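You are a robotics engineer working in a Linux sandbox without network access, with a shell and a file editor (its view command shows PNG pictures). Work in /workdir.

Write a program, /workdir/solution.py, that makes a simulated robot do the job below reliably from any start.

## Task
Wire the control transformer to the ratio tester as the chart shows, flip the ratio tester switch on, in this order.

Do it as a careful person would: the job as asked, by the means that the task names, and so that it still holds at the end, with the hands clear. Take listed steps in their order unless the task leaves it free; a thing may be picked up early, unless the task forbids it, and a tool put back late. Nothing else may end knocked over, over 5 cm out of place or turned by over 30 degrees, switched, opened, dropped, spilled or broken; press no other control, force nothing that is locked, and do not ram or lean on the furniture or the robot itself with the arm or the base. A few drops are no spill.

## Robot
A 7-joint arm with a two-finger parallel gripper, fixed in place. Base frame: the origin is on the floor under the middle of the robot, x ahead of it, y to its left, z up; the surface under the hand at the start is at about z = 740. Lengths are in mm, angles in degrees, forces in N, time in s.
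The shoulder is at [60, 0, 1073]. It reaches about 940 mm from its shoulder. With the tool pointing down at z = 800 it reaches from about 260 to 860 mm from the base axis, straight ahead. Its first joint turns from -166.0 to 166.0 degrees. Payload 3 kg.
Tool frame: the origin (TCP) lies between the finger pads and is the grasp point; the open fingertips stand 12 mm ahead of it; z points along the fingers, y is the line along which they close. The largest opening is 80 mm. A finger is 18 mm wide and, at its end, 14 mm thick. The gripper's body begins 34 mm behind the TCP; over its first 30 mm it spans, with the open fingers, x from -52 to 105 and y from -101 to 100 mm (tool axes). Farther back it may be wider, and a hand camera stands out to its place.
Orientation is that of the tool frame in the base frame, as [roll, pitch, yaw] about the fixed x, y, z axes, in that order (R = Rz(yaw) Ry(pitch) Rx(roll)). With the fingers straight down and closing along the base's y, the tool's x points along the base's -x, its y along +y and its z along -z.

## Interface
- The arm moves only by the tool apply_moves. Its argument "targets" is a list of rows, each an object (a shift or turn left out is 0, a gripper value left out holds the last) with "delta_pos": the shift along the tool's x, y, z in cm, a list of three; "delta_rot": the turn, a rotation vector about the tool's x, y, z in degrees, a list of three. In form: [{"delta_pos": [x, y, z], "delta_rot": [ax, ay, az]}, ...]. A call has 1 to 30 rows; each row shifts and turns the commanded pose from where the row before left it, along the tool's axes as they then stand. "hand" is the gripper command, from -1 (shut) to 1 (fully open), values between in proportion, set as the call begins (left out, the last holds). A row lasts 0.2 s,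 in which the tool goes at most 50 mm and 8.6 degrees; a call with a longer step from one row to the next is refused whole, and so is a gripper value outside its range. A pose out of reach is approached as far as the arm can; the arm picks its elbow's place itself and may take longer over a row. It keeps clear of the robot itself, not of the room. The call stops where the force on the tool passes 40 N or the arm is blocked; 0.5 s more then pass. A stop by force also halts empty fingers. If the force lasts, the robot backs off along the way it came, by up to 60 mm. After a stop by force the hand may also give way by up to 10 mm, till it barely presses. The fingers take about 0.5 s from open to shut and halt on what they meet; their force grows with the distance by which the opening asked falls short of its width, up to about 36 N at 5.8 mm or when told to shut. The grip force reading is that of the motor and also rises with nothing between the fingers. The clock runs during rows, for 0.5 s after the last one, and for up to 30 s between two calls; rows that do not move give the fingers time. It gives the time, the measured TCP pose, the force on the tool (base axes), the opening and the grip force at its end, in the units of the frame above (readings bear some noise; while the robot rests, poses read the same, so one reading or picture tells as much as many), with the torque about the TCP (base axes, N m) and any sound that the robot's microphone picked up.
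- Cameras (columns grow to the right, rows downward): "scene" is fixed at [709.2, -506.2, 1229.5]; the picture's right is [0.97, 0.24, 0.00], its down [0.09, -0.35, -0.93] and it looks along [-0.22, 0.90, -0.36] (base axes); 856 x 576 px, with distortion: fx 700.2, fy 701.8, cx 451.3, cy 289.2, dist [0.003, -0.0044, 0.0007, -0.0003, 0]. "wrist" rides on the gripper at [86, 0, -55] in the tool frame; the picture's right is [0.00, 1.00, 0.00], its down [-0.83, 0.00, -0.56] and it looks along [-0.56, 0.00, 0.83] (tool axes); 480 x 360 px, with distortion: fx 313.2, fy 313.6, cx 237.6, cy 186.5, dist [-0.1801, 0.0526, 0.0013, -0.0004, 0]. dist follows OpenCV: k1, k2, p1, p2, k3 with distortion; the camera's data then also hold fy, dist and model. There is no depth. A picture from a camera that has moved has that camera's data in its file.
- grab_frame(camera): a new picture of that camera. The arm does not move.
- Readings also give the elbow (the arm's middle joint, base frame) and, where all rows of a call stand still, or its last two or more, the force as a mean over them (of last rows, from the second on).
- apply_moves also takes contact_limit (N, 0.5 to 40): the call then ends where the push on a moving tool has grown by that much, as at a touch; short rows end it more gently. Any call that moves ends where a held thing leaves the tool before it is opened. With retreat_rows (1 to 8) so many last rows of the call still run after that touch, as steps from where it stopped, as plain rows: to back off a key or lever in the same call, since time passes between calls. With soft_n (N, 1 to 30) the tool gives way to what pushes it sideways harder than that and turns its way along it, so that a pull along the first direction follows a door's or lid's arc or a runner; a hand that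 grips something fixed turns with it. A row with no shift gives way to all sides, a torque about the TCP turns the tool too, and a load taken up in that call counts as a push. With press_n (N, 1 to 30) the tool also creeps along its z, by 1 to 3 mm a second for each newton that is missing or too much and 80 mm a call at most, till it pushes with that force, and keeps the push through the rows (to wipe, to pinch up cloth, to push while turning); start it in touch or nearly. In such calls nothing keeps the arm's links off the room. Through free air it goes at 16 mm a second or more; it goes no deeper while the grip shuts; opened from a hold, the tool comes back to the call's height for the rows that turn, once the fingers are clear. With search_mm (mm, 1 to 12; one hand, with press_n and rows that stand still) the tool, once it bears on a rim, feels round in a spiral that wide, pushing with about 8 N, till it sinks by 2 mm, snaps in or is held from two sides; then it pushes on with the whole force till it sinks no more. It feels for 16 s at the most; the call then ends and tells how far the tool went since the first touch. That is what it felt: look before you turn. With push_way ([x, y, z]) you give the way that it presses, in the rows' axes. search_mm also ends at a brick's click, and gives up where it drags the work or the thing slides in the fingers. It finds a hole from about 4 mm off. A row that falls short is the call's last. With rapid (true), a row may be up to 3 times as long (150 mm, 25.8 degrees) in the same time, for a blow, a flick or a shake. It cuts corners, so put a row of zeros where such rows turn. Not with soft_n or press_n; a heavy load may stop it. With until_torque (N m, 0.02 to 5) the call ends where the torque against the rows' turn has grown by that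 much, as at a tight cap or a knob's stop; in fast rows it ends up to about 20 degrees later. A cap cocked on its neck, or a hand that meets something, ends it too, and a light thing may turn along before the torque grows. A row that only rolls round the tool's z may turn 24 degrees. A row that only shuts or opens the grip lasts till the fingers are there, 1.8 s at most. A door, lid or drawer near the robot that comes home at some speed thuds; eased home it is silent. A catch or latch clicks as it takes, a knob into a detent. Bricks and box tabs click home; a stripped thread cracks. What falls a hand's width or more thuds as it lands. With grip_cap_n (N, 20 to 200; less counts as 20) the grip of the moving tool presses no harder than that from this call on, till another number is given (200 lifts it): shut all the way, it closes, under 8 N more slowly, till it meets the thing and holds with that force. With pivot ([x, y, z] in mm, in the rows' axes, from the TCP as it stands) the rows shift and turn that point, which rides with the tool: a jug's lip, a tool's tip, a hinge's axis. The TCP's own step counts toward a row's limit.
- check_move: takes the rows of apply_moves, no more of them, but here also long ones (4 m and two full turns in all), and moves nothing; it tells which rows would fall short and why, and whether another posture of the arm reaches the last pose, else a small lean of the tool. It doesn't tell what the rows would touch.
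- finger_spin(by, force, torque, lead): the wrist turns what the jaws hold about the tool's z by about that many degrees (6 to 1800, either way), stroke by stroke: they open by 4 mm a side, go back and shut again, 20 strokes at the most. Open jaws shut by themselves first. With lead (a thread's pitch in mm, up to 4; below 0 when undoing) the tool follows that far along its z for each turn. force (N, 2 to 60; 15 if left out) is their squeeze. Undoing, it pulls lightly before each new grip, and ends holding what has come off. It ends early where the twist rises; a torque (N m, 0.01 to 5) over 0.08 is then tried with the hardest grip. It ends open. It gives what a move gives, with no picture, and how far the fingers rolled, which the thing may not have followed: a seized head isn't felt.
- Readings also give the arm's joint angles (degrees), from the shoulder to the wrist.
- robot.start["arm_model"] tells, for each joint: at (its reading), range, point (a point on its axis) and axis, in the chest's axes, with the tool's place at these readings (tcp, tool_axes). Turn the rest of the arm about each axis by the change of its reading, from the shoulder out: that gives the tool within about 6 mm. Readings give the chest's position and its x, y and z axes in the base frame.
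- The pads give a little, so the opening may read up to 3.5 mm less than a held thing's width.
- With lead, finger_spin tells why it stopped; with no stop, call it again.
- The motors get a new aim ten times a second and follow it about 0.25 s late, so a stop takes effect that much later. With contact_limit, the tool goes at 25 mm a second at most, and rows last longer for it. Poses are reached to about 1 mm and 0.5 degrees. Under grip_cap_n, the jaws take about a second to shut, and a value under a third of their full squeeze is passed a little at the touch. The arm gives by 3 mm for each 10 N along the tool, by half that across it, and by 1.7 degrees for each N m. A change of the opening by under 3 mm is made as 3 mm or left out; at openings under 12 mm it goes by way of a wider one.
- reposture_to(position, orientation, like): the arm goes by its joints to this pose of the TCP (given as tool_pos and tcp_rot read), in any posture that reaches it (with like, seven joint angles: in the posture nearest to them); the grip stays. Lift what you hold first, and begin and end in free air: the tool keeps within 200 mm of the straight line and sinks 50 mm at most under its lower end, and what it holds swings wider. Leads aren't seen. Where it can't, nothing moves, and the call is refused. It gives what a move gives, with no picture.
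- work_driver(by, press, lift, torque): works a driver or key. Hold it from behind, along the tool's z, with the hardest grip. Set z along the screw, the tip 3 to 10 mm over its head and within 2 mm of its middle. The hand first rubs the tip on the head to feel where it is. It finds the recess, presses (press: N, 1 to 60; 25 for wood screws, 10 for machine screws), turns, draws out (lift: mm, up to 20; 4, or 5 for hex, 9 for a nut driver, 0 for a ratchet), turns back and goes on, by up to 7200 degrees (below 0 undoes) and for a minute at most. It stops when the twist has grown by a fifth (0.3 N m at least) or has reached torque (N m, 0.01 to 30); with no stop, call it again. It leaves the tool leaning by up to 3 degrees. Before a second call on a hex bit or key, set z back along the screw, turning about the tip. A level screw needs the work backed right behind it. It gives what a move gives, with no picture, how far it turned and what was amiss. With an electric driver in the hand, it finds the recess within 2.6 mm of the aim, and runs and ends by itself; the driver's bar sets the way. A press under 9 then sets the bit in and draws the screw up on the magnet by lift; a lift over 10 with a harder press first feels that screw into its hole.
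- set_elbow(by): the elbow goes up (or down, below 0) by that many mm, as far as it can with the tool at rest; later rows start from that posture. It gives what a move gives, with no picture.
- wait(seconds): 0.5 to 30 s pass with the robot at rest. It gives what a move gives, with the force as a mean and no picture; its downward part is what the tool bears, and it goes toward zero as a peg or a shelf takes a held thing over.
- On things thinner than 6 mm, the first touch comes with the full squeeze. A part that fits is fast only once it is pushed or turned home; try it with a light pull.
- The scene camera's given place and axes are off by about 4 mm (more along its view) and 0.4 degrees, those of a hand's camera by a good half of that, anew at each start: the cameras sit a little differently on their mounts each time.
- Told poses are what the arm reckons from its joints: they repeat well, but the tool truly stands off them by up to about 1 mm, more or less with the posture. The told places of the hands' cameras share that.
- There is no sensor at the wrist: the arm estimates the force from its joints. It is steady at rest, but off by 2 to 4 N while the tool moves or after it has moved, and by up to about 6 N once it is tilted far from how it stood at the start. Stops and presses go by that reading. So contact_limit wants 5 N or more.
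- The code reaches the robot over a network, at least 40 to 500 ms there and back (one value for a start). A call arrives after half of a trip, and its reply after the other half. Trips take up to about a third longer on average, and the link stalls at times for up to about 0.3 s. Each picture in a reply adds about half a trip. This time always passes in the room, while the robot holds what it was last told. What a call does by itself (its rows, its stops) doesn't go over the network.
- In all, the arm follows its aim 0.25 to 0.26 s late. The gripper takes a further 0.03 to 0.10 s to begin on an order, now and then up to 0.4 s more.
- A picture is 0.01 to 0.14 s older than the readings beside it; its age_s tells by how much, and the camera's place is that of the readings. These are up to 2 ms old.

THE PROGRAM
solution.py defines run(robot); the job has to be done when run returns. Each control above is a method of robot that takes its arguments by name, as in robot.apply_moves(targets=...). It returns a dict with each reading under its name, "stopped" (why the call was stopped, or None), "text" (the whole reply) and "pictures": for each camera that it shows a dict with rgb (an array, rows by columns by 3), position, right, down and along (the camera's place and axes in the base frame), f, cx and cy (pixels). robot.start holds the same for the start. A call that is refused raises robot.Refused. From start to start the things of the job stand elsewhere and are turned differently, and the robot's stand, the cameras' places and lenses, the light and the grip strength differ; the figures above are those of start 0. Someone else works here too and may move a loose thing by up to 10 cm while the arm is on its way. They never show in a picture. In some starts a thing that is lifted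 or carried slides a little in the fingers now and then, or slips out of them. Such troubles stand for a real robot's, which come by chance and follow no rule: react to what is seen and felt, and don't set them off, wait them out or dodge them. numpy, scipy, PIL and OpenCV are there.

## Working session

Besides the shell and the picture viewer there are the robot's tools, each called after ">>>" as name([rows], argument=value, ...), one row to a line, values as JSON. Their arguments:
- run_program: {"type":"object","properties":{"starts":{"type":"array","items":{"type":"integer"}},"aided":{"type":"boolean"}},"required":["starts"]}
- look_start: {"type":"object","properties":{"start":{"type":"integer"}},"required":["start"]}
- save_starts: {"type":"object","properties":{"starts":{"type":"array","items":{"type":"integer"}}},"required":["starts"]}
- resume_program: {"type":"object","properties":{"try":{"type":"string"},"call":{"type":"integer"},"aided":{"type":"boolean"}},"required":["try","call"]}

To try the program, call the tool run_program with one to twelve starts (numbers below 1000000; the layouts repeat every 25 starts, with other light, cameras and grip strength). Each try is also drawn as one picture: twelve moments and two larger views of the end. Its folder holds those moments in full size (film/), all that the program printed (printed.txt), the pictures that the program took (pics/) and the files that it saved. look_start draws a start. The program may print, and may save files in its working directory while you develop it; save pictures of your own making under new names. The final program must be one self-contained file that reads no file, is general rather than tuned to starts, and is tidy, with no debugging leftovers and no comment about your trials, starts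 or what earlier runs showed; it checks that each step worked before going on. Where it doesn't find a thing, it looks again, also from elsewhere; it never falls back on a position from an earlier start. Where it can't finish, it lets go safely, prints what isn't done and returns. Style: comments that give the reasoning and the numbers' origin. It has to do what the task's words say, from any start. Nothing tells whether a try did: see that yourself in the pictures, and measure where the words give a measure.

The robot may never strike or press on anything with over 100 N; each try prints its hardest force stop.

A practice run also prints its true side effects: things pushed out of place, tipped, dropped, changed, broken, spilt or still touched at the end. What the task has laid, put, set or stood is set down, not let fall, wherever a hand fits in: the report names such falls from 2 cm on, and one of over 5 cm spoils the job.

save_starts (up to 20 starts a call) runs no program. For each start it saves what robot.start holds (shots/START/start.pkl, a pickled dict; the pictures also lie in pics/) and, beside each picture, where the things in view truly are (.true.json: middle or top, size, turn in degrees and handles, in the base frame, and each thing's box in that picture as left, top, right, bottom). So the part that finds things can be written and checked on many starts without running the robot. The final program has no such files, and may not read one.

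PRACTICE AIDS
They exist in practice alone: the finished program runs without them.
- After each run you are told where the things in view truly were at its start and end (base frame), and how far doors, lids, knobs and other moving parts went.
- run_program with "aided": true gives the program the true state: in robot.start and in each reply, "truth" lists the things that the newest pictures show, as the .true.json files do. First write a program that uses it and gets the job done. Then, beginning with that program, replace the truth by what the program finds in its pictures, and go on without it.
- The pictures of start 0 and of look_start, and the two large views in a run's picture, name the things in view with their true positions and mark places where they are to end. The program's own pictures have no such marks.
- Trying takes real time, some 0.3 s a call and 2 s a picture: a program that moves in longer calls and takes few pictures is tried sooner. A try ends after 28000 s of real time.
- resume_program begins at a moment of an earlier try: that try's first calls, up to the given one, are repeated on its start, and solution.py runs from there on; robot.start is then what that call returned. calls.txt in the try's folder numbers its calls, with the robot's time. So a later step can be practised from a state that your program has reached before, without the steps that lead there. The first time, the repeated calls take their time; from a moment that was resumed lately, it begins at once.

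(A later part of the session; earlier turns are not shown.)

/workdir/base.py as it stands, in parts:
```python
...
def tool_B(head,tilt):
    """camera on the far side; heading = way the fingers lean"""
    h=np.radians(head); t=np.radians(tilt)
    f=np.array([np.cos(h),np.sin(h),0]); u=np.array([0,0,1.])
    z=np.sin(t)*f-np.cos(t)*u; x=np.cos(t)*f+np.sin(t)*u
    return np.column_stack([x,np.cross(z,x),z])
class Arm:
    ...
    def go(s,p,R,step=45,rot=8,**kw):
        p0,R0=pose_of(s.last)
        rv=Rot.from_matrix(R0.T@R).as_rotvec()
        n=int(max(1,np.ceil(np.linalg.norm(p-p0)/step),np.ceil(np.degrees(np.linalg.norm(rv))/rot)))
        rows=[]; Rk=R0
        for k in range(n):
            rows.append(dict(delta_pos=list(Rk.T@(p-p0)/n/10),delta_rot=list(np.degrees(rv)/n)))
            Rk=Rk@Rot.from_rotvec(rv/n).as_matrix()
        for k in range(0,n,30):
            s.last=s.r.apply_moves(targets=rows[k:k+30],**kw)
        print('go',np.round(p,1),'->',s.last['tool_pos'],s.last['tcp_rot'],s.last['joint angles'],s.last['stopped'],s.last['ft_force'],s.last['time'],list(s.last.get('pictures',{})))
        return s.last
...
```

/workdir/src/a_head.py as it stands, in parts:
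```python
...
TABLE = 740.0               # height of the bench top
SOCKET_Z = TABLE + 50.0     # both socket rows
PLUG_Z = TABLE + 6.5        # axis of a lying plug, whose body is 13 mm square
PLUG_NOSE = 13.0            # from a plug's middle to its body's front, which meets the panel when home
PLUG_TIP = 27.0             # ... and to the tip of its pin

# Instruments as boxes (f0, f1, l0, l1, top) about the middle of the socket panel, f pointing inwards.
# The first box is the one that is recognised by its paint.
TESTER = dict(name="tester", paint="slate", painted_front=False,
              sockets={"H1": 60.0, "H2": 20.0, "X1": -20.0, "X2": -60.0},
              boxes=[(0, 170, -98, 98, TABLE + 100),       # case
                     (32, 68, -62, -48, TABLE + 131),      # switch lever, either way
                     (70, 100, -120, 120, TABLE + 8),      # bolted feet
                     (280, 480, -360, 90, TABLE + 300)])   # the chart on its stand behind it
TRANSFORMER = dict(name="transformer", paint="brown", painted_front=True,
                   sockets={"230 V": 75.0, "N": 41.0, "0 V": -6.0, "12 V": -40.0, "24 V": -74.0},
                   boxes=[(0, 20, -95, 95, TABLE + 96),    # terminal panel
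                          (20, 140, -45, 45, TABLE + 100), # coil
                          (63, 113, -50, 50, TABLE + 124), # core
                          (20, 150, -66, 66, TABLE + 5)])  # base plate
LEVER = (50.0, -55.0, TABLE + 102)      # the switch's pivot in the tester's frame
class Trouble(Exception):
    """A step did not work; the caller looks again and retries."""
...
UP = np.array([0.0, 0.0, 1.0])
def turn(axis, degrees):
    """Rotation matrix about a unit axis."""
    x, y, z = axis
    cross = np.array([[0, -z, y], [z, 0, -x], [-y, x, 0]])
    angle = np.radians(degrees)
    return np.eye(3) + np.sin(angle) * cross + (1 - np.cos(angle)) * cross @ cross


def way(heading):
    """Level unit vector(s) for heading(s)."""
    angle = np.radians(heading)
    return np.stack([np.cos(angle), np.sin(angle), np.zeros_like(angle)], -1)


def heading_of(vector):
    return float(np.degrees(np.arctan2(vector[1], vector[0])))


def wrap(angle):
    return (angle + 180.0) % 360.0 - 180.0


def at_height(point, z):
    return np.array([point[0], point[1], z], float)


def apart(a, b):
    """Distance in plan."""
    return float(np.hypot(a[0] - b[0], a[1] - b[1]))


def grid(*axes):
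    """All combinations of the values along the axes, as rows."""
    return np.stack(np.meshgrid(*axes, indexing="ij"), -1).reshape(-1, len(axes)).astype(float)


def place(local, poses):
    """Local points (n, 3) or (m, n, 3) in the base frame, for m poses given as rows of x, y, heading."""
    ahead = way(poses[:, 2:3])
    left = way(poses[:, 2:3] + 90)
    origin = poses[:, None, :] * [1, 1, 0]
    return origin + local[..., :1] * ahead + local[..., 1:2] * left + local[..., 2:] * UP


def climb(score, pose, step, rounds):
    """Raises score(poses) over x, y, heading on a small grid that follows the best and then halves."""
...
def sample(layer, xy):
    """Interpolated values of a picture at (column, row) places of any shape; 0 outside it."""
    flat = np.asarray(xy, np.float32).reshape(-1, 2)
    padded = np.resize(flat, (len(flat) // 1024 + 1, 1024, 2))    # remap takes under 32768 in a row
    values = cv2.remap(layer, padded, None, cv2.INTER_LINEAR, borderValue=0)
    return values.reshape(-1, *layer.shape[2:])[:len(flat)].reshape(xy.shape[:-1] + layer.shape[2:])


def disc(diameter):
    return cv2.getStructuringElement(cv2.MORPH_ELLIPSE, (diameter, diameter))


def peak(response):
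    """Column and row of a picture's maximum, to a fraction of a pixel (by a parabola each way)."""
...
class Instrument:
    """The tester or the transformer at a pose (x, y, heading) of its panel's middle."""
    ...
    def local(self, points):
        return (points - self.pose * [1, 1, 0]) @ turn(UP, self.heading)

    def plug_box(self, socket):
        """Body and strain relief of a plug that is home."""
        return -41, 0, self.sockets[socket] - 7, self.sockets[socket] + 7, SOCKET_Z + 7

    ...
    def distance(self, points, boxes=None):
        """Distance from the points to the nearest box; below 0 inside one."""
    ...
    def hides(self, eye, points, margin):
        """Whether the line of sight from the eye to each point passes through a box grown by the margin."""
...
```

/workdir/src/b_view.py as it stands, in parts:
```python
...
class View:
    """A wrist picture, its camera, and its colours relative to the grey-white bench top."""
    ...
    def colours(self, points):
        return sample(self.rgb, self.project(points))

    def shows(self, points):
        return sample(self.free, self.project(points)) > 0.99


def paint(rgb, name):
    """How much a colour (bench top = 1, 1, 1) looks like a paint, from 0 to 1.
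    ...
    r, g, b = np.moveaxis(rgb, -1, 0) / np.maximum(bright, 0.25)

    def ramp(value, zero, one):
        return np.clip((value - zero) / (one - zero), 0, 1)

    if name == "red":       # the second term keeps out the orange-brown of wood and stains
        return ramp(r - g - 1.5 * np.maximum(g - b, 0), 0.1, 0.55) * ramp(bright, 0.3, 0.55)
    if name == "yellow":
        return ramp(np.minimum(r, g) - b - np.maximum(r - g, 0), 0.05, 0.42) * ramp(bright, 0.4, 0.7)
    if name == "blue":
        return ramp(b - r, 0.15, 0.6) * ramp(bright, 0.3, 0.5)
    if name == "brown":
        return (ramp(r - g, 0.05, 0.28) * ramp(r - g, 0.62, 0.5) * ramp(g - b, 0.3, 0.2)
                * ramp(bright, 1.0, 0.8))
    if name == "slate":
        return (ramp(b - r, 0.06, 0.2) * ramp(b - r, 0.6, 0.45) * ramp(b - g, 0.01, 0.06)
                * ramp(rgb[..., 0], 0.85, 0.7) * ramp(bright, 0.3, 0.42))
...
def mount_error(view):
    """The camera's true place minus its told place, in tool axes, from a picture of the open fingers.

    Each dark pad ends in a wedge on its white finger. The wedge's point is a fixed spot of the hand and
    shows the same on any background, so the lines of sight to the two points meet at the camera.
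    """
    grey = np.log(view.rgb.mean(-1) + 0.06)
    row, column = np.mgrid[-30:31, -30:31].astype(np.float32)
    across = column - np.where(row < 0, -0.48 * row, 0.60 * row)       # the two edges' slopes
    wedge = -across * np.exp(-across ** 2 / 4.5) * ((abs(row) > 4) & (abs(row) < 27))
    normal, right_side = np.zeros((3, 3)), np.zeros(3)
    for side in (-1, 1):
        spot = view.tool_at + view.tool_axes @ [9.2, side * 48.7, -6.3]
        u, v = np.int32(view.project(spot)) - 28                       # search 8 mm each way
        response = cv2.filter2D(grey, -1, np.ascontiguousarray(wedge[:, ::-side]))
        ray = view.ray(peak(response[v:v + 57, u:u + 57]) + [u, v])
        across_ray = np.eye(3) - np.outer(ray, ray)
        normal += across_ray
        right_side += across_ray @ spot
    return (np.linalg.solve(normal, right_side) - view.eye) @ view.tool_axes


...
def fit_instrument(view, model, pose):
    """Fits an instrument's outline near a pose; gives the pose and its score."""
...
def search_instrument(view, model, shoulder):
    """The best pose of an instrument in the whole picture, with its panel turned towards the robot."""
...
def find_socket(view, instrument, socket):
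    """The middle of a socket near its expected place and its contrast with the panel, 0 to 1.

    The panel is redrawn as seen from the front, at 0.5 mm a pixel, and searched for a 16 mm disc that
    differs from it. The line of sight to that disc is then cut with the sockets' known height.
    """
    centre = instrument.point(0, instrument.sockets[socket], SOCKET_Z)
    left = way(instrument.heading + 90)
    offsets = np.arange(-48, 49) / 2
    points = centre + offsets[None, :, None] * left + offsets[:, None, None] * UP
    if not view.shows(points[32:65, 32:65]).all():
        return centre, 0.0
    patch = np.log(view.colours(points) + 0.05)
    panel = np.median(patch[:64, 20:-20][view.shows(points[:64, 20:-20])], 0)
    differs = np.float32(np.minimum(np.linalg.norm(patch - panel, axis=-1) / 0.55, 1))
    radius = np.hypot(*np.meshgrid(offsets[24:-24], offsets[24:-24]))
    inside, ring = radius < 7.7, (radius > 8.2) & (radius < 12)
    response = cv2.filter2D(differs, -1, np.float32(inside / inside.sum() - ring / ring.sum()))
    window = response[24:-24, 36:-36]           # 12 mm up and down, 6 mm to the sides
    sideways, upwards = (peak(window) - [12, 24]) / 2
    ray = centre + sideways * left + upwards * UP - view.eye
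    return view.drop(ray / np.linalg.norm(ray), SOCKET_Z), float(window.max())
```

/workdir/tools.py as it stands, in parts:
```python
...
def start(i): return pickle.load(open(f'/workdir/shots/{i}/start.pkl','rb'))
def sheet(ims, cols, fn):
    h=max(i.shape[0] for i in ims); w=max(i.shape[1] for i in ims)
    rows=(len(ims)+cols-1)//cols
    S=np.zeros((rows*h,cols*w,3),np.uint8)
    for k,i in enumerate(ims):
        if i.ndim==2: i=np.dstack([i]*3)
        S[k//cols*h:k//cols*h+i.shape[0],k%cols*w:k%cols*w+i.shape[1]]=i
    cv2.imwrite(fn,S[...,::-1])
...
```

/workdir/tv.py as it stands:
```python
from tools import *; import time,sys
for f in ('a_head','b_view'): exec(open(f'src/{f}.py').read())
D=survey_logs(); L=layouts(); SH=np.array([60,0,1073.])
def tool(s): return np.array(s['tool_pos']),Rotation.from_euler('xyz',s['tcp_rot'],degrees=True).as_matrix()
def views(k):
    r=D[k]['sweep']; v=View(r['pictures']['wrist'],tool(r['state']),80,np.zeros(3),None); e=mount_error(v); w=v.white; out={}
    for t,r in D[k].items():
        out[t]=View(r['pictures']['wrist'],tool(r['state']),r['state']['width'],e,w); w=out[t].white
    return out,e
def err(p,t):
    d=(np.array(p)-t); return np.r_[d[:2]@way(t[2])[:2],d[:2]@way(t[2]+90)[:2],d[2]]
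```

View /workdir/v/a.png

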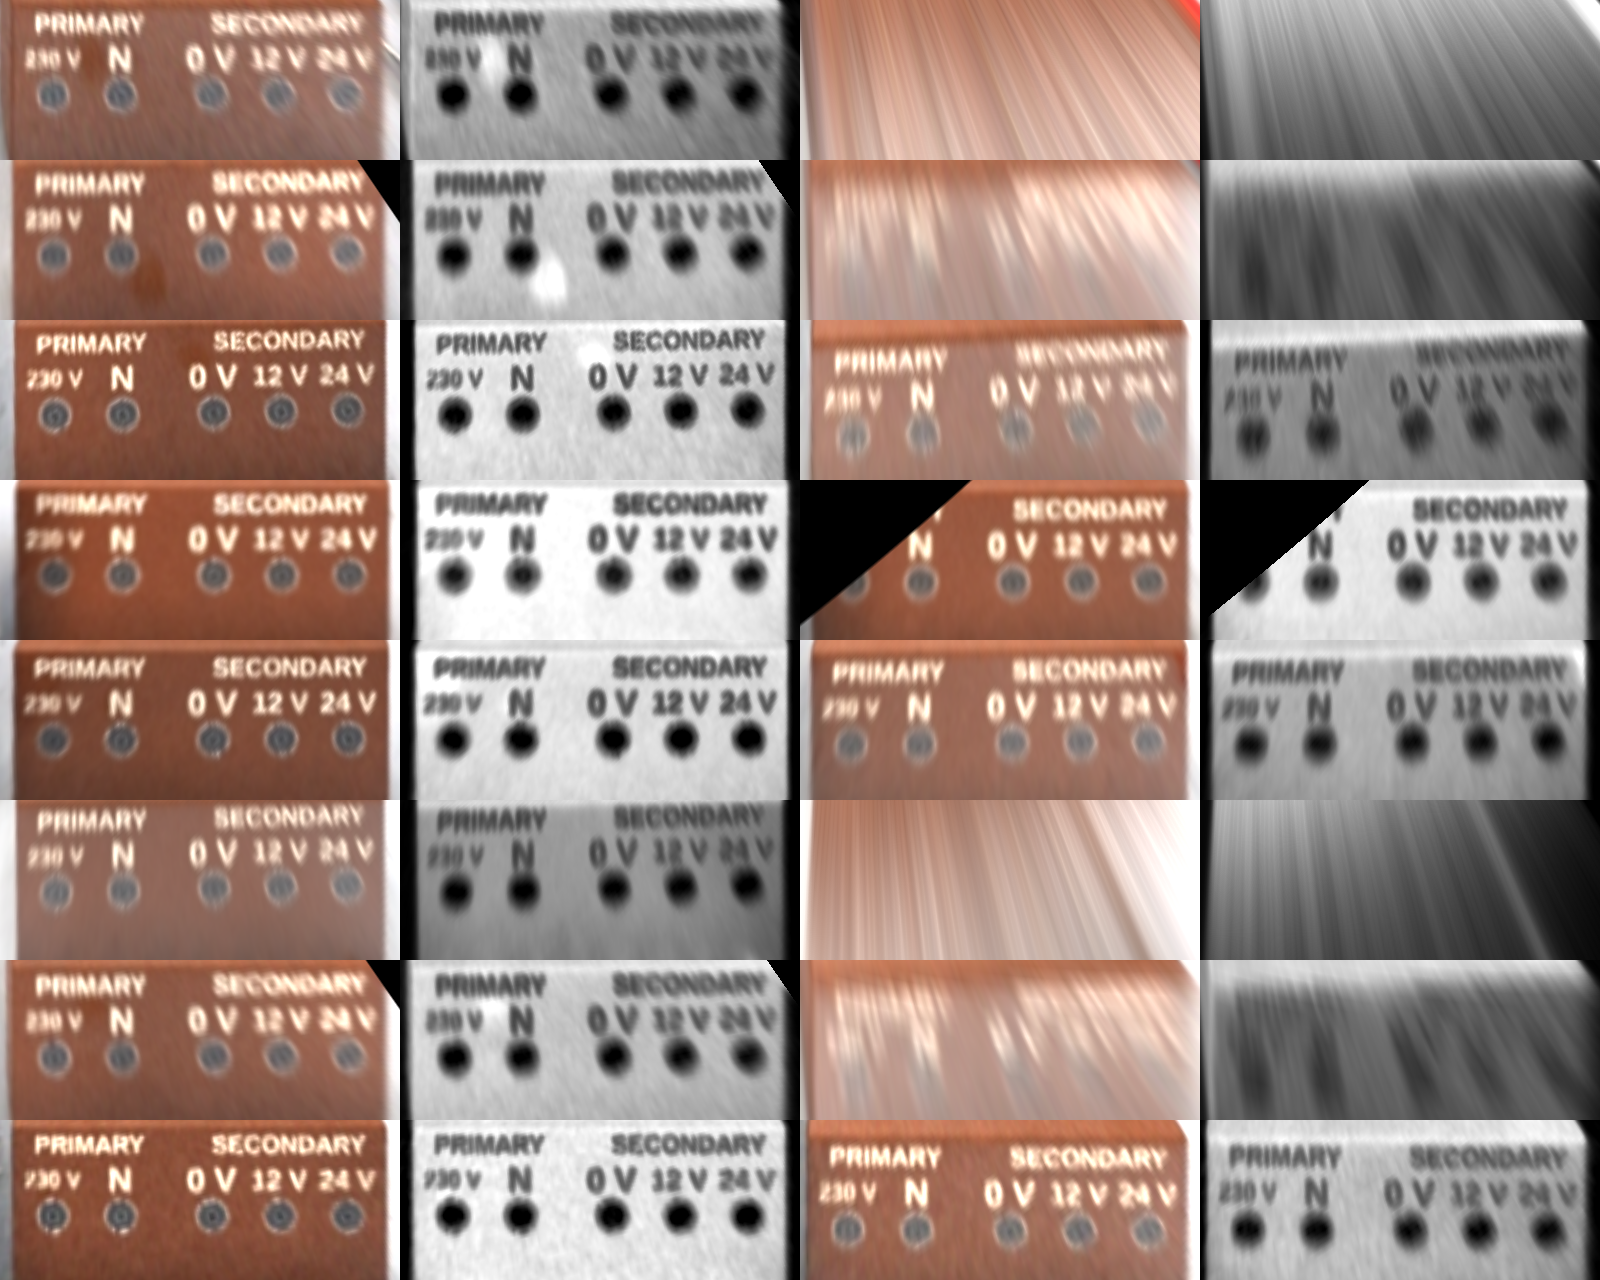

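```bash
cd /workdir && python - <<'E'
s=open('src/b_view.py').read()
a=s.index("    patch = np.log(view.colours(points) + 0.05)"); b=s.index("    radius = np.hypot(")
s=s[:a]+'''    rgb = view.colours(points)
    # The grey sockets lack the brown panel's colour; the coloured ones are darker than the white panel.
    plain = (rgb[..., 0] - rgb[..., 2]) / (rgb.max(-1) + 0.02) if instrument.model["painted_front"] else rgb.min(-1)
    panel = np.median(plain[:64, 20:-20][view.shows(points[:64, 20:-20])])
    differs = np.float32(np.clip(1 - plain / max(panel, 0.1), 0, 1))
'''+s[b:]
open('src/b_view.py','w').write(s)
E
cat > src/c_bench.py <<'E'


# ---------------------------------------------------------------------------------------------------
# The leads on the bench
# ---------------------------------------------------------------------------------------------------

class Bench:
    """A plan of the bench at the lying plugs' height, 1 mm a pixel, kept up from the pictures."""

    CORNER = np.array([-500, -1100])        # the plan covers all that the arm can reach
    SIZE = (2200, 1600)

    def __init__(self):
        self.layers = {name: np.zeros(self.SIZE, np.float32) for name in (*CHART, "bare")}
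        self.slant = np.zeros((*self.SIZE, 2), np.float32)     # line of sight: mm in plan per mm of height

    def update(self, view, instruments):
        """Enters what the picture shows of the bench within 45 degrees of straight down."""
        height = view.eye[2] - PLUG_Z
        middle = view.eye[:2] - self.CORNER
        u0, v0 = np.maximum(np.int32(middle - height), 0)
        u1, v1 = np.minimum(np.int32(middle + height), self.SIZE[::-1])
        x, y = np.meshgrid(np.arange(u0, u1) + self.CORNER[0], np.arange(v0, v1) + self.CORNER[1])
        points = np.float32(np.stack([x, y, np.full(x.shape, PLUG_Z)], -1))
        slant = (points[..., :2] - np.float32(view.eye[:2])) / np.float32(height)
        hidden = np.any([one.hides(view.eye, points[::3, ::3], 3) for one in instruments], 0)
        seen = view.shows(points) & (np.linalg.norm(slant, axis=-1) < 1)
        seen &= ~hidden.repeat(3, 0).repeat(3, 1)[:len(x), :x.shape[1]]
        rgb = view.colours(points)
        # Black counts against its surroundings within 15 mm. That leaves out shade and the dark floor.
        around = cv2.morphologyEx(np.minimum(rgb.max(-1), 1) * seen, cv2.MORPH_CLOSE, disc(31))
        around = cv2.blur(around * seen, (9, 9)) / np.maximum(cv2.blur(np.float32(seen), (9, 9)), 0.01)
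        for name, layer in self.layers.items():
            if name == "black":
                values = paint(rgb / np.maximum(around, 0.5)[..., None], name) * (around > 0.5)
            else:
                values = paint(rgb, name)
            layer[v0:v1, u0:u1][seen] = values[seen]
        self.slant[v0:v1, u0:u1][seen] = slant[seen]

    def forget(self, colour):
        self.layers[colour][:] = 0

    def at(self, name, points):
        return sample(self.layers[name], points[..., :2] - self.CORNER)

    def plug_score(self, colour, poses):
        """How much the plan looks like a plug at each pose: 1 for a 13 x 30 mm body with a cable behind.

        Seen aslant, the 13 mm high body looks wider and longer, so the places that should be free of
        its colour move out by as much.
        """
        slant = 6.5 * sample(self.slant, poses[:, :2] - self.CORNER)
        longer = np.abs((slant * way(poses[:, 2])[:, :2]).sum(1))
        wider = np.abs((slant * way(poses[:, 2] + 90)[:, :2]).sum(1))

        def mean(fs, ls):
            spots = grid(fs, ls, [0])
            spots = spots + np.sign(spots) * np.stack([longer, wider, 0 * wider], 1)[:, None] * (
                (np.abs(spots[:, 1:2]) > 6.5) * [0, 1, 0] + (np.abs(spots[:, :1] + 2) > 15) * [1, 0, 0])
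            return self.at(colour, place(spots, poses)).mean(1)

        along = (-15, -10, -5, 0, 5, 9, 12)
        body, flanks = mean(along, (-5, 0, 5)), mean(along, (-8, 8))
        nose, shoulders, tail = mean((15, 19), (-4.5, 4.5)), mean((-22,), (-7, 7)), mean((-21, -25, -30), (0,))
        ahead = mean((30, 33), (-2, 0, 2))
        return body - 0.5 * flanks - 0.4 * nose - 0.15 * shoulders - 0.25 * (1 - tail) - 0.1 * ahead

    def plugs(self, colour):
        """The poses (x, y, heading of the pin) of up to two plugs of a colour, the clearer first."""
        solid = cv2.blur(self.layers[colour], (9, 9))[::2, ::2]     # a 4 mm cable fills under half of this
        spots = np.argwhere(solid > 0.72)[:, ::-1] * 2 + self.CORNER
        spots = spots[::len(spots) // 1500 + 1]
        poses = np.c_[spots.repeat(36, 0), np.tile(np.arange(0, 360, 10), len(spots))].astype(float)
        scores = self.plug_score(colour, poses) if len(poses) else np.zeros(0)
        found = []
        while len(found) < 2 and len(scores) and scores.max() > 0.3:
            pose, score = climb(lambda near: self.plug_score(colour, near), poses[np.argmax(scores)],
                                np.array([1.0, 1.0, 4.0]), 3)
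            taken = (np.abs(poses[:, :2] - pose[:2]) @ np.ones(2) < 60) & (
                np.abs((poses[:, :2] - pose[:2]) @ way(pose[2] + 90)[:2]) < 10)
            taken[np.argmax(scores)] = True
            scores[taken] = 0
            if score > 0.5:
                found.append(pose)
            DBG.append((colour, pose, score))
        return found
DBG = []
E
sed -i "s/('a_head','b_view')/('a_head','b_view','c_bench')/" tv.py
cat > t15.py <<'E'
from tv import *
np.set_printoptions(precision=1,suppress=True,linewidth=200)
ims=[];H=[]
for k in D:
    V,e=views(k); l=L[k%25]; I=[Instrument(TESTER,l['tester']),Instrument(TRANSFORMER,l['trafo'])]
    B=Bench(); t0=time.time(); s=f'{k} '
    for t in ('sweep','mid','right','left'):
        if t in V: B.update(V[t],I)
    t1=time.time(); DBG.clear()
    for c in CHART: B.plugs(c)
    for c,p,sc in DBG:
        T=min((q for q in l['plugs'] if q[0]==c),key=lambda q:apart(q[1:],p)); d=err(p,q:=np.array(T[1:])); d[2]=wrap(d[2])
        s+=f'| {c[:3]} {sc:.2f} '+('' if np.hypot(*d[:2])<3 and abs(d[2])<6 else str(np.round(d)))
    if k<31: ims.append(np.uint8(255*np.clip(B.layers['bare'][...,None]*.6+B.layers['red'][...,None]*[1,0,0]+B.layers['yellow'][...,None]*[1,1,0]+B.layers['blue'][...,None]*[0,.3,1]+B.layers['black'][...,None]*[0,1,0],0,1))[600:2150:2,400:1550:2][::-1])
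    if 'hover' in V:
        B.update(V['hover'],I); p=min(B.plugs('black'),key=lambda p:apart(p,V['hover'].tool_at)); T=min((q for q in l['plugs'] if q[0]=='black'),key=lambda q:apart(q[1:],p)); d=err(p,np.array(T[1:])); d[2]=wrap(d[2]); H.append(d)
    print(s,d,round(t1-t0,1),round(time.time()-t1,1))
print(np.mean(H,0),np.std(H,0))
sheet(ims,3,'v/a.png')
E
python t15.py; python t13.py | tail -15
```

```text
25 | red 0.99 | red 0.98 | bla 0.95 | bla 0.86 | yel 0.95 | yel 0.96 | blu 0.97 | blu 0.97  [-1.7 -1.  -2. ] 1.9 0.7
26 | red 0.97 | red 0.96 | bla 0.98 | bla 0.96 | yel 0.81 | yel 0.82 | blu 0.98 | blu 0.96  [-2.1  1.3  0. ] 1.5 0.8
27 | red 0.99 | red 0.97 | bla 1.00 | bla 1.00 | yel 0.91 | yel 0.86 | blu 0.94 | blu 0.96  [-2.  -0.1  0. ] 1.7 0.7
28 | red 0.98 | red 0.96 | bla 0.94 | bla 0.99 | yel 0.91 | yel 0.87 | blu 0.98 | blu 0.99  [-1.6 -1.1  2. ] 1.5 0.7
29 | red 0.98 | red 0.95 | bla 0.97 | bla 0.97 | yel 0.85 | yel 0.80 | blu 0.99 | blu 0.98  [-0.6  0.6 -1. ] 1.6 0.7
30 | red 0.98 | red 0.95 | bla 0.88 | bla 0.86 | yel 0.89 | yel 0.84 | blu 0.95 | blu 0.92  [-2.  -0.1 -1. ] 1.5 0.7
31 | red 0.99 | red 0.96 | bla 0.93 | bla 0.95 | yel 0.94 | yel 0.93 | blu 0.99 | blu 0.99  [-1.9  0.6  0. ] 1.5 0.4
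32 | red 0.91 | red 0.96 | bla 0.94 [-1. -3. -1.]| bla 0.91 [-1. -3. -1.]| yel 0.90 | yel 0.86 [-2. -2.  0.]| blu 0.96 [-1. -3. -1.]| blu 0.95  [-1.3 -1.7 -1. ] 1.5 0.3
33 | red 0.99 [-0.  4.  0.]| red 0.97 [-2.  3.  1.]| bla 0.98 [-3.  1.  0.]| bla 0.98 [-3.  1. -1.]| yel 0.88 | yel 0.81 [-2.  2. -1.]| blu 1.00 [-4.  2. -2.]| blu 0.98 [-3.  2. -1.] [-2.8  1.2  2. ] 1.5 0.4
34 | red 0.99 | red 0.97 | bla 0.96 | bla 0.96 | yel 0.89 | yel 0.88 | blu 0.98 | blu 0.96  [-2.3 -0.3  0. ] 1.5 0.4
35 | red 0.97 | red 0.99 | bla 0.93 | bla 0.92 | yel 0.91 | yel 0.90 | blu 0.96 | blu 0.94  [-1.6  0.3  0. ] 1.5 0.4
36 | red 0.97 | red 0.96 | bla 0.87 | bla 0.92 | yel 0.94 | yel 0.92 | blu 0.94 | blu 0.93  [-3.3  1.4 -1. ] 1.6 0.4
37 | red 0.99 | red 0.97 | bla 0.93 | bla 0.96 | yel 0.94 | yel 0.89 | blu 0.97 | blu 0.99  [-3.   0.2  1. ] 1.6 0.4
38 | red 0.99 | red 0.99 | bla 0.98 | bla 0.97 | yel 0.94 | yel 0.92 [-3.  1.  0.]| blu 0.99 [-3. -0.  1.]| blu 0.97 [-3.  1.  0.] [-3.6 -0.3  1. ] 1.6 0.5
39 | red 0.99 | red 0.98 | bla 0.95 | bla 0.93 | yel 0.94 | yel 0.88 | blu 0.95 | blu 0.94  [-1.7  0.6  1. ] 1.7 0.5
40 | red 0.98 | red 0.97 | bla 0.99 | bla 0.99 | yel 0.91 | yel 0.90 | blu 0.99 | blu 0.98  [-1.4  1.4  2. ] 1.5 0.4
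41 | red 0.98 | red 0.96 | bla 0.94 | bla 0.95 | yel 0.91 | yel 0.85 | blu 0.97 | blu 0.93  [-1.3  0.4  0. ] 1.6 0.4
42 | red 0.97 | red 0.94 | bla 0.95 | bla 0.87 | yel 0.92 | yel 0.85 | blu 0.95 | blu 0.94  [-0.4 -0.4  0. ] 1.5 0.4
43 | red 0.98 | red 0.94 | bla 0.99 | bla 0.97 | yel 0.96 | yel 0.95 | blu 0.98 | blu 0.97  [-1.9  0.3  0. ] 1.6 0.3
44 | red 0.96 | red 0.93 | bla 0.96 | bla 0.97 | yel 0.88 | yel 0.90 | blu 0.96 | blu 0.93  [-1.6  0.1  0. ] 1.8 0.4
45 | red 0.99 | red 0.98 | bla 0.98 | bla 0.99 | yel 0.95 | yel 0.91 | blu 0.99 | blu 1.00 [-3.  1.  2.] [-1.8 -0.2  1. ] 1.7 0.5
46 | red 0.99 | red 0.95 | bla 0.98 | bla 0.95 | yel 0.78 | yel 0.65 | blu 0.99 [-3. -1. -1.]| blu 0.97 [-3. -1. -1.] [-2.4 -1.  -1. ] 1.7 0.3
47 | red 1.00 | red 0.98 | bla 0.99 [-3. -0. -1.]| bla 0.96 | yel 0.91 [-2.  3.  0.]| yel 0.85 | blu 0.98 | blu 0.96  [-1.6  0.1 -1. ] 1.5 0.5
49 | red 0.98 | red 0.96 | bla 0.98 | bla 0.86 | yel 0.89 | yel 0.82 | blu 0.97 | blu 0.97  [-0.2  0.5  4. ] 1.3 0.3
[-1.8  0.1  0.3] [0.8 0.8 1.3]
both 230 V 24 [ 1.5 73.7  6.5] [1.  1.  0.5] 5.1
both N 24 [ 1.4 39.6  6.5] [1.  1.  0.6] 4.8
both 0 V 24 [ 1.5 -6.7  6.5] [0.9 1.  0.6] 4.4
both 12 V 24 [  1.5 -40.8   6.3] [0.9 1.1 0.7] 4.0
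both 24 V 24 [  1.4 -74.9   6.4] [1.  1.2 0.7] 4.2
sweep 230 V 23 [ 0.9 73.7  5.2] [1.9 1.4 0.6] 3.5
sweep N 22 [ 0.5 39.4  5.1] [1.6 1.3 0.5] 3.7
sweep 0 V 23 [ 1.1 -6.8  5.3] [1.5 1.2 0.5] 4.2
sweep 12 V 23 [  1.2 -40.8   5.2] [1.3 1.1 0.4] 4.3
sweep 24 V 24 [  1.5 -74.9   5.2] [1.5 1.1 0.5] 3.9
mid 230 V 22 [-0.8 73.9  3.7] [0.8 2.  1.9] 0.1
mid N 23 [-0.6 39.9  3.7] [0.8 2.3 1.9] 0.0
mid 0 V 23 [-0.7 -5.9  3.7] [0.9 2.7 1.9] 0.1
mid 12 V 23 [ -0.7 -40.2   3.6] [1.  1.8 1.9] 0.0
mid 24 V 23 [ -0.6 -74.4   3.8] [1.1 2.1 1.9] 0.1
```

View /workdir/v/a.png

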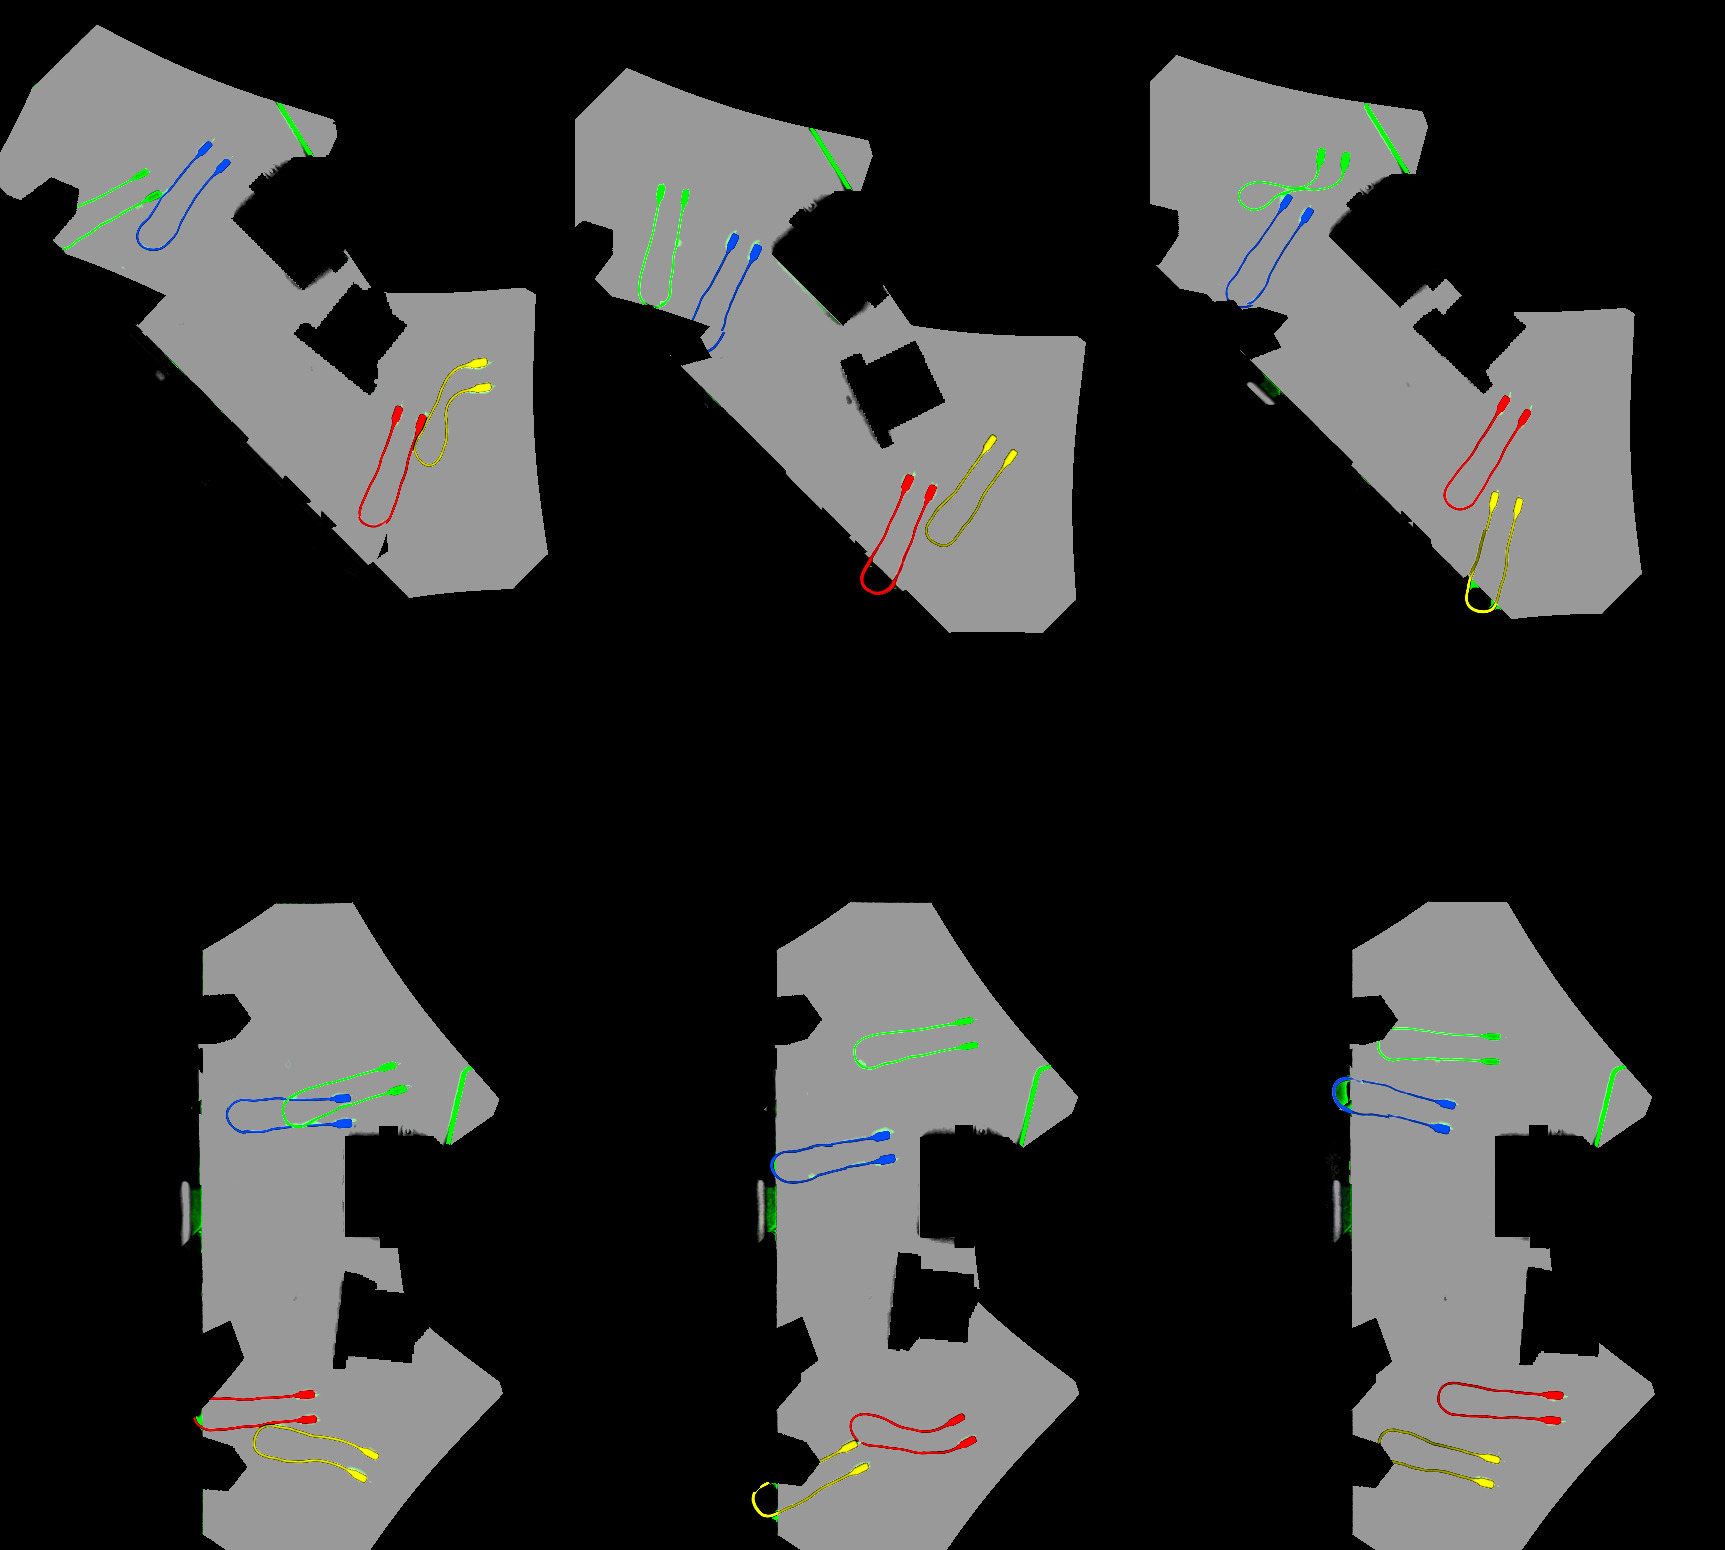

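```bash
cd /workdir && cat > t16.py <<'E'
from tv import *
np.set_printoptions(precision=2,suppress=True,linewidth=200)
VV={k:views(k)[0] for k in D}
A=[];b=[]
for m,key,tags in ((TESTER,'tester',('both','tester','mid','H2')),(TRANSFORMER,'trafo',('both',))):
  for t in tags:
    for k in D:
        if t not in VV[k]: continue
        v=VV[k][t]; I=Instrument(m,L[k%25][key])
        for s in m['sockets']:
            p,q=find_socket(v,I,s)
            if q<.4: continue
            r=p-v.eye; J=(np.eye(3)-np.outer(r,UP)/r[2])   # change of the point with the eye
            Rl=turn(UP,I.heading).T
            A.append((Rl@J@np.c_[v.tool_axes,UP])[:2]); b.append(-(I.local(p)[:2]-[0,{'230 V':74,'N':40}.get(s,I.sockets[s])]))
A=np.vstack(A); b=np.hstack(b)
for n in (3,4):
    x=np.linalg.lstsq(A[:,:n],b,rcond=None)[0]; print(x,(A[:,:n]@x-b).reshape(-1,2).std(0), np.sqrt(np.diag(np.linalg.inv(A[:,:n].T@A[:,:n]))))
E
python t16.py; python - <<'E'
import sys; sys.path.insert(0,'/workdir')
from tools import *
print(start(0)['arm_model']); print(start(0)['text'][:1500])
E
```

```text
[0.7  0.34 0.74] [0.85 0.91] [0.09 0.05 0.12]
[0.67 0.34 1.   0.23] [0.85 0.91] [0.1  0.05 0.46 0.39]
{'at': [19.32, -11.73, 1.28, 113.37, 0.27, 78.33, 20.54], 'range': [[-164.0, 164.0], [-99.0, 99.0], [-164.0, 164.0], [6.0, 174.0], [-164.0, 164.0], [-33.0, 179.0], [-209.0, 119.0]], 'point': [[60.0, 0.0, 0.0], [60.0, 0.0, 0.0], [-0.6, -21.3, 309.4], [74.9, 7.2, 326.2], [442.6, 145.3, 329.5], [442.6, 145.3, 329.5], [525.1, 176.1, 222.5]], 'axis': [[0.0, 0.0, 1.0], [-0.3309, 0.9437, 0.0], [-0.1919, -0.0673, 0.9791], [-0.3515, 0.9362, -0.0046], [0.9173, 0.3434, -0.2018], [-0.3506, 0.9365, 0.0001], [0.0004, 0.0003, -1.0]], 'slides': [False, False, False, False, False, False, False], 'tcp': [525.1, 176.2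, 122.5], 'tool_axes': [[-1.0, 0.0003, -0.0004], [0.0003, 1.0, 0.0003], [0.0004, 0.0003, -1.0]]}
time: 0.0
tool_pos: [525.1, 176.1, 1195.5]
tcp_rot: [-180.0, 0.0, -180.0]
ft_force: [0.0, 0.0, 0.0]
ft_torque: [0.0, 0.0, 0.0]
width: 80.0
finger_force: 0.0
joint angles: [19.3, -11.7, 1.3, 113.4, 0.3, 78.3, 20.5]
elbow: [75.1, 6.9, 1399.1]
chest position: [-0.1, 0.1, 1073.2]
chest axes: [[1.0, 0.0, 0.0], [0.0, 1.0, 0.0], [0.0, 0.0, 1.0]]
```

```bash
cd /workdir && python - <<'E'
s=open('src/b_view.py').read()
s=s.replace("[9.2, side * 48.7, -6.3]","[9.9, side * 48.7, -5.6]").replace("0.05, 0.42) * ramp(bright, 0.4, 0.7)","0.04, 0.34) * ramp(bright, 0.4, 0.7)")
s+='''

def find_nose(view, colour, middle, axes):
    """Where a held plug is, from the front end of its body: (ahead, left) of `middle`, and a score 0 to 1."""
    offsets = np.arange(-72, 73) / 4
    nose = middle + axes[:, 0] * PLUG_NOSE
    points = nose + offsets[:, None, None] * axes[:, 0] + offsets[None, :, None] * axes[:, 1]
    rgb = view.colours(points)
    if colour == "black":
        rgb = rgb / max(np.percentile(rgb[80:].max(-1), 70), 0.5)       # the hand shades the bench
    f, l = np.abs(np.meshgrid(offsets[32:-32], offsets[32:-32], indexing="ij"))
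    behind = offsets[32:-32, None] < 0
    body = behind & (f < 7) & (l < 6.8)
    around = ~body & (f < np.where(behind, 7, 3)) & (l < 9.5) & (l > 2.8)       # without the pin
    kernel = np.float32(body / body.sum() - around / around.sum())
    window = cv2.filter2D(np.float32(paint(rgb, colour)), -1, kernel)[32:-32, 56:-56]   # 10 along, 4 across
    left, ahead = (peak(window) - [16, 40]) / 4
    return np.array([ahead, left]), float(window.max())
'''
open('src/b_view.py','w').write(s)
s=open('src/c_bench.py').read()
s=s.replace("            DBG.append((colour, pose, score))\n","").replace("DBG = []\n","")
s+='''
    def cable(self, colour, start, heading):
        """Follows a cable from a point in steps of 6 mm; gives rows of x, y and the way back."""
        point, path, gap = at_height(start, 0), [], 0
        bends = np.arange(-40, 41, 5)
        while len(path) < LEAD_LENGTH / 6 and gap < 4:      # a crossing cable hides up to three steps
            ahead = point + way(heading + bends)[:, None] * np.array([3, 6, 9, 13])[:, None]
            seen = self.at(colour, ahead).mean(1)
            best = np.argmax(seen - 0.003 * np.abs(bends))
            gap = 0 if seen[best] > 0.25 else gap + 1
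            heading += 0 if gap else bends[best]
            point = point + 6 * way(heading)
            path.append([*point[:2], heading + 180])
        return np.array(path[:len(path) - gap]).reshape(-1, 3)

    def lost_end(self, colour, anchor):
        """Where a lead whose plug can't be seen goes out of sight, as a pose pointing that way."""
        spots = np.argwhere(self.layers[colour][::3, ::3] > 0.6)[:, ::-1] * 3 + self.CORNER
        best = np.zeros((0, 3))
        for spot in spots[::len(spots) // 25 + 1]:
            headings = np.arange(0, 180, 10)
            lines = at_height(spot, 0) + way(headings)[:, None] * np.arange(-12, 13, 4)[:, None]
            heading = headings[np.argmax(self.at(colour, lines).mean(1))]
            path = np.vstack([self.cable(colour, spot, heading)[::-1], self.cable(colour, spot, heading + 180)])
            ends_near = len(path) and min(apart(path[0], anchor), apart(path[-1], anchor)) < LEAD_LENGTH
            if ends_near and len(path) > len(best) and self.on_bench(path).mean() > 0.7:
                best = path
        if len(best) < 15:
            return None
        return max(best[1], best[-2], key=lambda end: apart(end, anchor)) + [0, 0, 180]

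    def on_bench(self, poses):
        """Whether bench top is seen all round each place, 25 mm out (cables may hide a little of it)."""
        ring = way(np.arange(0, 360, 20)) * 25
        return self.at("bare", place(ring, np.atleast_2d(poses))).mean(1) > 0.7

    def clutter(self, colour, pose, fs, ls):
        """The share of the places (fs by ls about a pose) with a lead on them, but for the lead along its axis."""
        spots = grid(fs, ls, [0])
        points = place(spots, np.array([pose], float))[0]
        taken = [(self.at(name, points) > (0.7 if name == "black" else 0.45))
                 & ((name != colour) | (np.abs(spots[:, 1]) > 10)) for name in CHART]
        return float(np.any(taken, 0).mean())
'''
s=s.replace('''        """Enters what the picture shows of the bench within 45 degrees of straight down."""''',
'''        """Enters what the picture shows of the bench within 45 degrees of straight down.

        Gives the area of solid brown outside the instruments, which tells that the transformer has moved.
        """''')
s=s.replace('''        self.slant[v0:v1, u0:u1][seen] = slant[seen]
''','''        self.slant[v0:v1, u0:u1][seen] = slant[seen]
        return int(cv2.erode(np.uint8((paint(rgb, "brown") > 0.8) & seen), disc(9)).sum())
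''')
open('src/c_bench.py','w').write(s)
s=open('src/a_head.py').read()
s=s.replace('''{"230 V": 75.0, "N": 41.0,''','''{"230 V": 74.0, "N": 40.0,''')
s=s.replace('''# ... and to the tip of its pin
''','''# ... and to the tip of its pin
LEAD_LENGTH = 430.0         # from plug to plug
''')
open('src/a_head.py','w').write(s)
E
cat > src/d_arm.py <<'E'


# ---------------------------------------------------------------------------------------------------
# The arm
# ---------------------------------------------------------------------------------------------------

class Pose(namedtuple("Pose", "at heading tilt roll", defaults=(0.0,))):
    """A tool pose: the camera's side faces `heading`, the fingers lean that way from straight down by
    `tilt`, and the whole is rolled about the heading by `roll` (above 0 lifts the hand's left end)."""

    @property
    def frame(self):
        """Columns: ahead, left and up, rolled."""
        return turn(UP, self.heading) @ turn((1, 0, 0), self.roll)

    @property
    def axes(self):
        return self.frame @ turn((0, 1, 0), -self.tilt) @ np.diag([1.0, -1.0, -1.0])

    def moved(self, shift):
        return self._replace(at=self.at + shift)

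    def raised(self, z):
        return self._replace(at=at_height(self.at, max(z, self.at[2])))


def hand_points(opening):
    """Points on the gripper's skin in tool axes, from its given sizes and its outline in pictures."""

    def skin(*sides):
        points = grid(*[np.linspace(a, b, int((b - a) / 7) + 2) for a, b in sides])
        return points[np.isin(points, [end for side in sides for end in side]).any(1)]

    parts = [skin((-20.5, 20.5), (-101, 101), (-58, -34)), skin((-28, 28), (-101, 101), (-80, -58)),
             skin((-52, -29), (-15, 15), (-83, -46)),
             skin((-13, 13), (-13, 13), (-13, 13)) @ turn((0, 1, 0), 34) + [94, 0, -67]]      # the camera
    for side in (-1, 1):
        for flare, zs in ((0, (-6, 12)), (6, (-15, -14)), (12, (-34, -23))):
            parts.append(skin((-9, 9), (opening / 2 + flare, opening / 2 + flare + 14), zs) * [1, side, 1])
    return np.vstack(parts)


class Arm:
    """Moves the tool through poses, checks that it got there, and takes pictures."""

    def __init__(self, robot):
        self.robot, self.reading = robot, robot.start
        model = robot.start["arm_model"]
        chest, origin = np.array(robot.start["chest axes"]).T, np.array(robot.start["chest position"])
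        self.zero = np.array(model["at"])
        self.limits = np.array(model["range"]).T + [[6], [-6]]
        self.joint_points = np.array(model["point"]) @ chest.T + origin
        self.joint_axes = np.array(model["axis"]) @ chest.T
        self.zero_tool = chest @ model["tcp"] + origin, chest @ np.array(model["tool_axes"]).T
        self.shoulder = self.joint_points[0]
        self.mount_error, self.white = np.zeros(3), None

    @property
    def tool(self):
        return (np.array(self.reading["tool_pos"], float),
                Rotation.from_euler("xyz", self.reading["tcp_rot"], degrees=True).as_matrix())

    @property
    def pose(self):
        at, axes = self.tool
        left = -axes[:, 1]
        heading, roll = heading_of(np.cross(left, UP)), np.degrees(np.arcsin(left[2]))
        for _ in range(2):
            unturned = Pose(at, heading, 0, roll).frame.T @ axes[:, 2]
        return Pose(at, heading, np.degrees(np.arctan2(unturned[0], -unturned[2])), roll)

    @property
    def opening(self):
        return self.reading["width"]

    def bearing(self, point):
        return heading_of(point[:2] - self.shoulder[:2])

    def unwound(self, pose):
        """The heading as the last joint reaches it: its stops lie 29 and 61 degrees left of the bearing."""
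        stop = self.bearing(pose.at) + 45
        return stop - (stop - pose.heading) % 360

    def joints_for(self, pose):
        """Joint angles for a pose with the elbow nearly upright, by damped least squares; or None."""
        bearing = self.bearing(pose.at)
        low, high = self.limits.copy()
        low[2], high[2], low[4], high[4] = -25, 25, -100, 100
        angles = np.clip([bearing, 30, 0, 115, 0, 25, bearing - self.unwound(pose) - 180], low, high)
        wanted = pose.axes
        for _ in range(25):
            spin, shift, axes, points = np.eye(3), np.zeros(3), [], []
            for axis, point, angle in zip(self.joint_axes, self.joint_points, angles - self.zero):
                axes.append(spin @ axis)
                points.append(spin @ point + shift)
                spin = spin @ turn(axis, angle)
                shift = points[-1] - spin @ point
            at = spin @ self.zero_tool[0] + shift
            # A radian counts as 300 mm.
            error = np.r_[pose.at - at, 300 * Rotation.from_matrix(wanted @ (spin @ self.zero_tool[1]).T).as_rotvec()]
            size = np.linalg.norm(error)
            if size < 1:
                return angles
            jacobian = np.vstack([np.cross(axes, at - np.array(points)).T, 300 * np.array(axes).T])
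            for _ in range(3):      # joints that run into a limit drop out
                step = jacobian.T @ np.linalg.solve(jacobian @ jacobian.T + 100 * np.eye(6),
                                                    error * min(1, 120 / size))
                jacobian[:, ((angles <= low) & (step < 0)) | ((angles >= high) & (step > 0))] = 0
            angles = np.clip(angles + np.degrees(step), low, high)
        return None

    def reaches(self, *poses):
        return all(self.joints_for(pose) is not None for pose in poses)

    def rows(self, poses, step):
        """Rows through the poses, of at most `step` mm and 7.5 degrees each."""
        rows, last = [], self.pose
        at, axes = self.tool
        for pose in poses:
            angles = np.array([[self.unwound(end), end.tilt, end.roll] for end in (last, pose)])
            count = int(max(np.linalg.norm(pose.at - last.at) / step,
                            np.linalg.norm(angles[1] - angles[0]) / 7.5)) + 1
            for share in np.arange(1, count + 1) / count:
                between = Pose(last.at + share * (pose.at - last.at), *(angles[0] + share * (angles[1] - angles[0])))
                spin = Rotation.from_matrix(axes.T @ between.axes).as_rotvec(degrees=True)
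                rows.append({"delta_pos": ((between.at - at) @ axes / 10).tolist(), "delta_rot": spin.tolist()})
                at, axes = between.at, between.axes
            last = pose
        return rows

    def send(self, rows, opening=None, **options):
        if opening is not None:
            options["hand"] = opening / 40 - 1
        try:
            self.reading = self.robot.apply_moves(targets=rows, **options)
        except self.robot.Refused as refusal:
            raise Trouble(f"a move was refused: {refusal}")
        return self.reading

    def is_at(self, pose, within=3.0):
        at, axes = self.tool
        return (np.linalg.norm(at - pose.at) < within
                and Rotation.from_matrix(axes.T @ pose.axes).magnitude() < np.radians(within))

    def try_move(self, *poses, step=45.0, **options):
        """Goes through the poses till something stops it."""
        rows = self.rows(poses, step)
        for first in range(0, len(rows), 30):
            if self.send(rows[first:first + 30], **options)["stopped"]:
                break
        return self.reading

    def move(self, *poses, within=3.0, **options):
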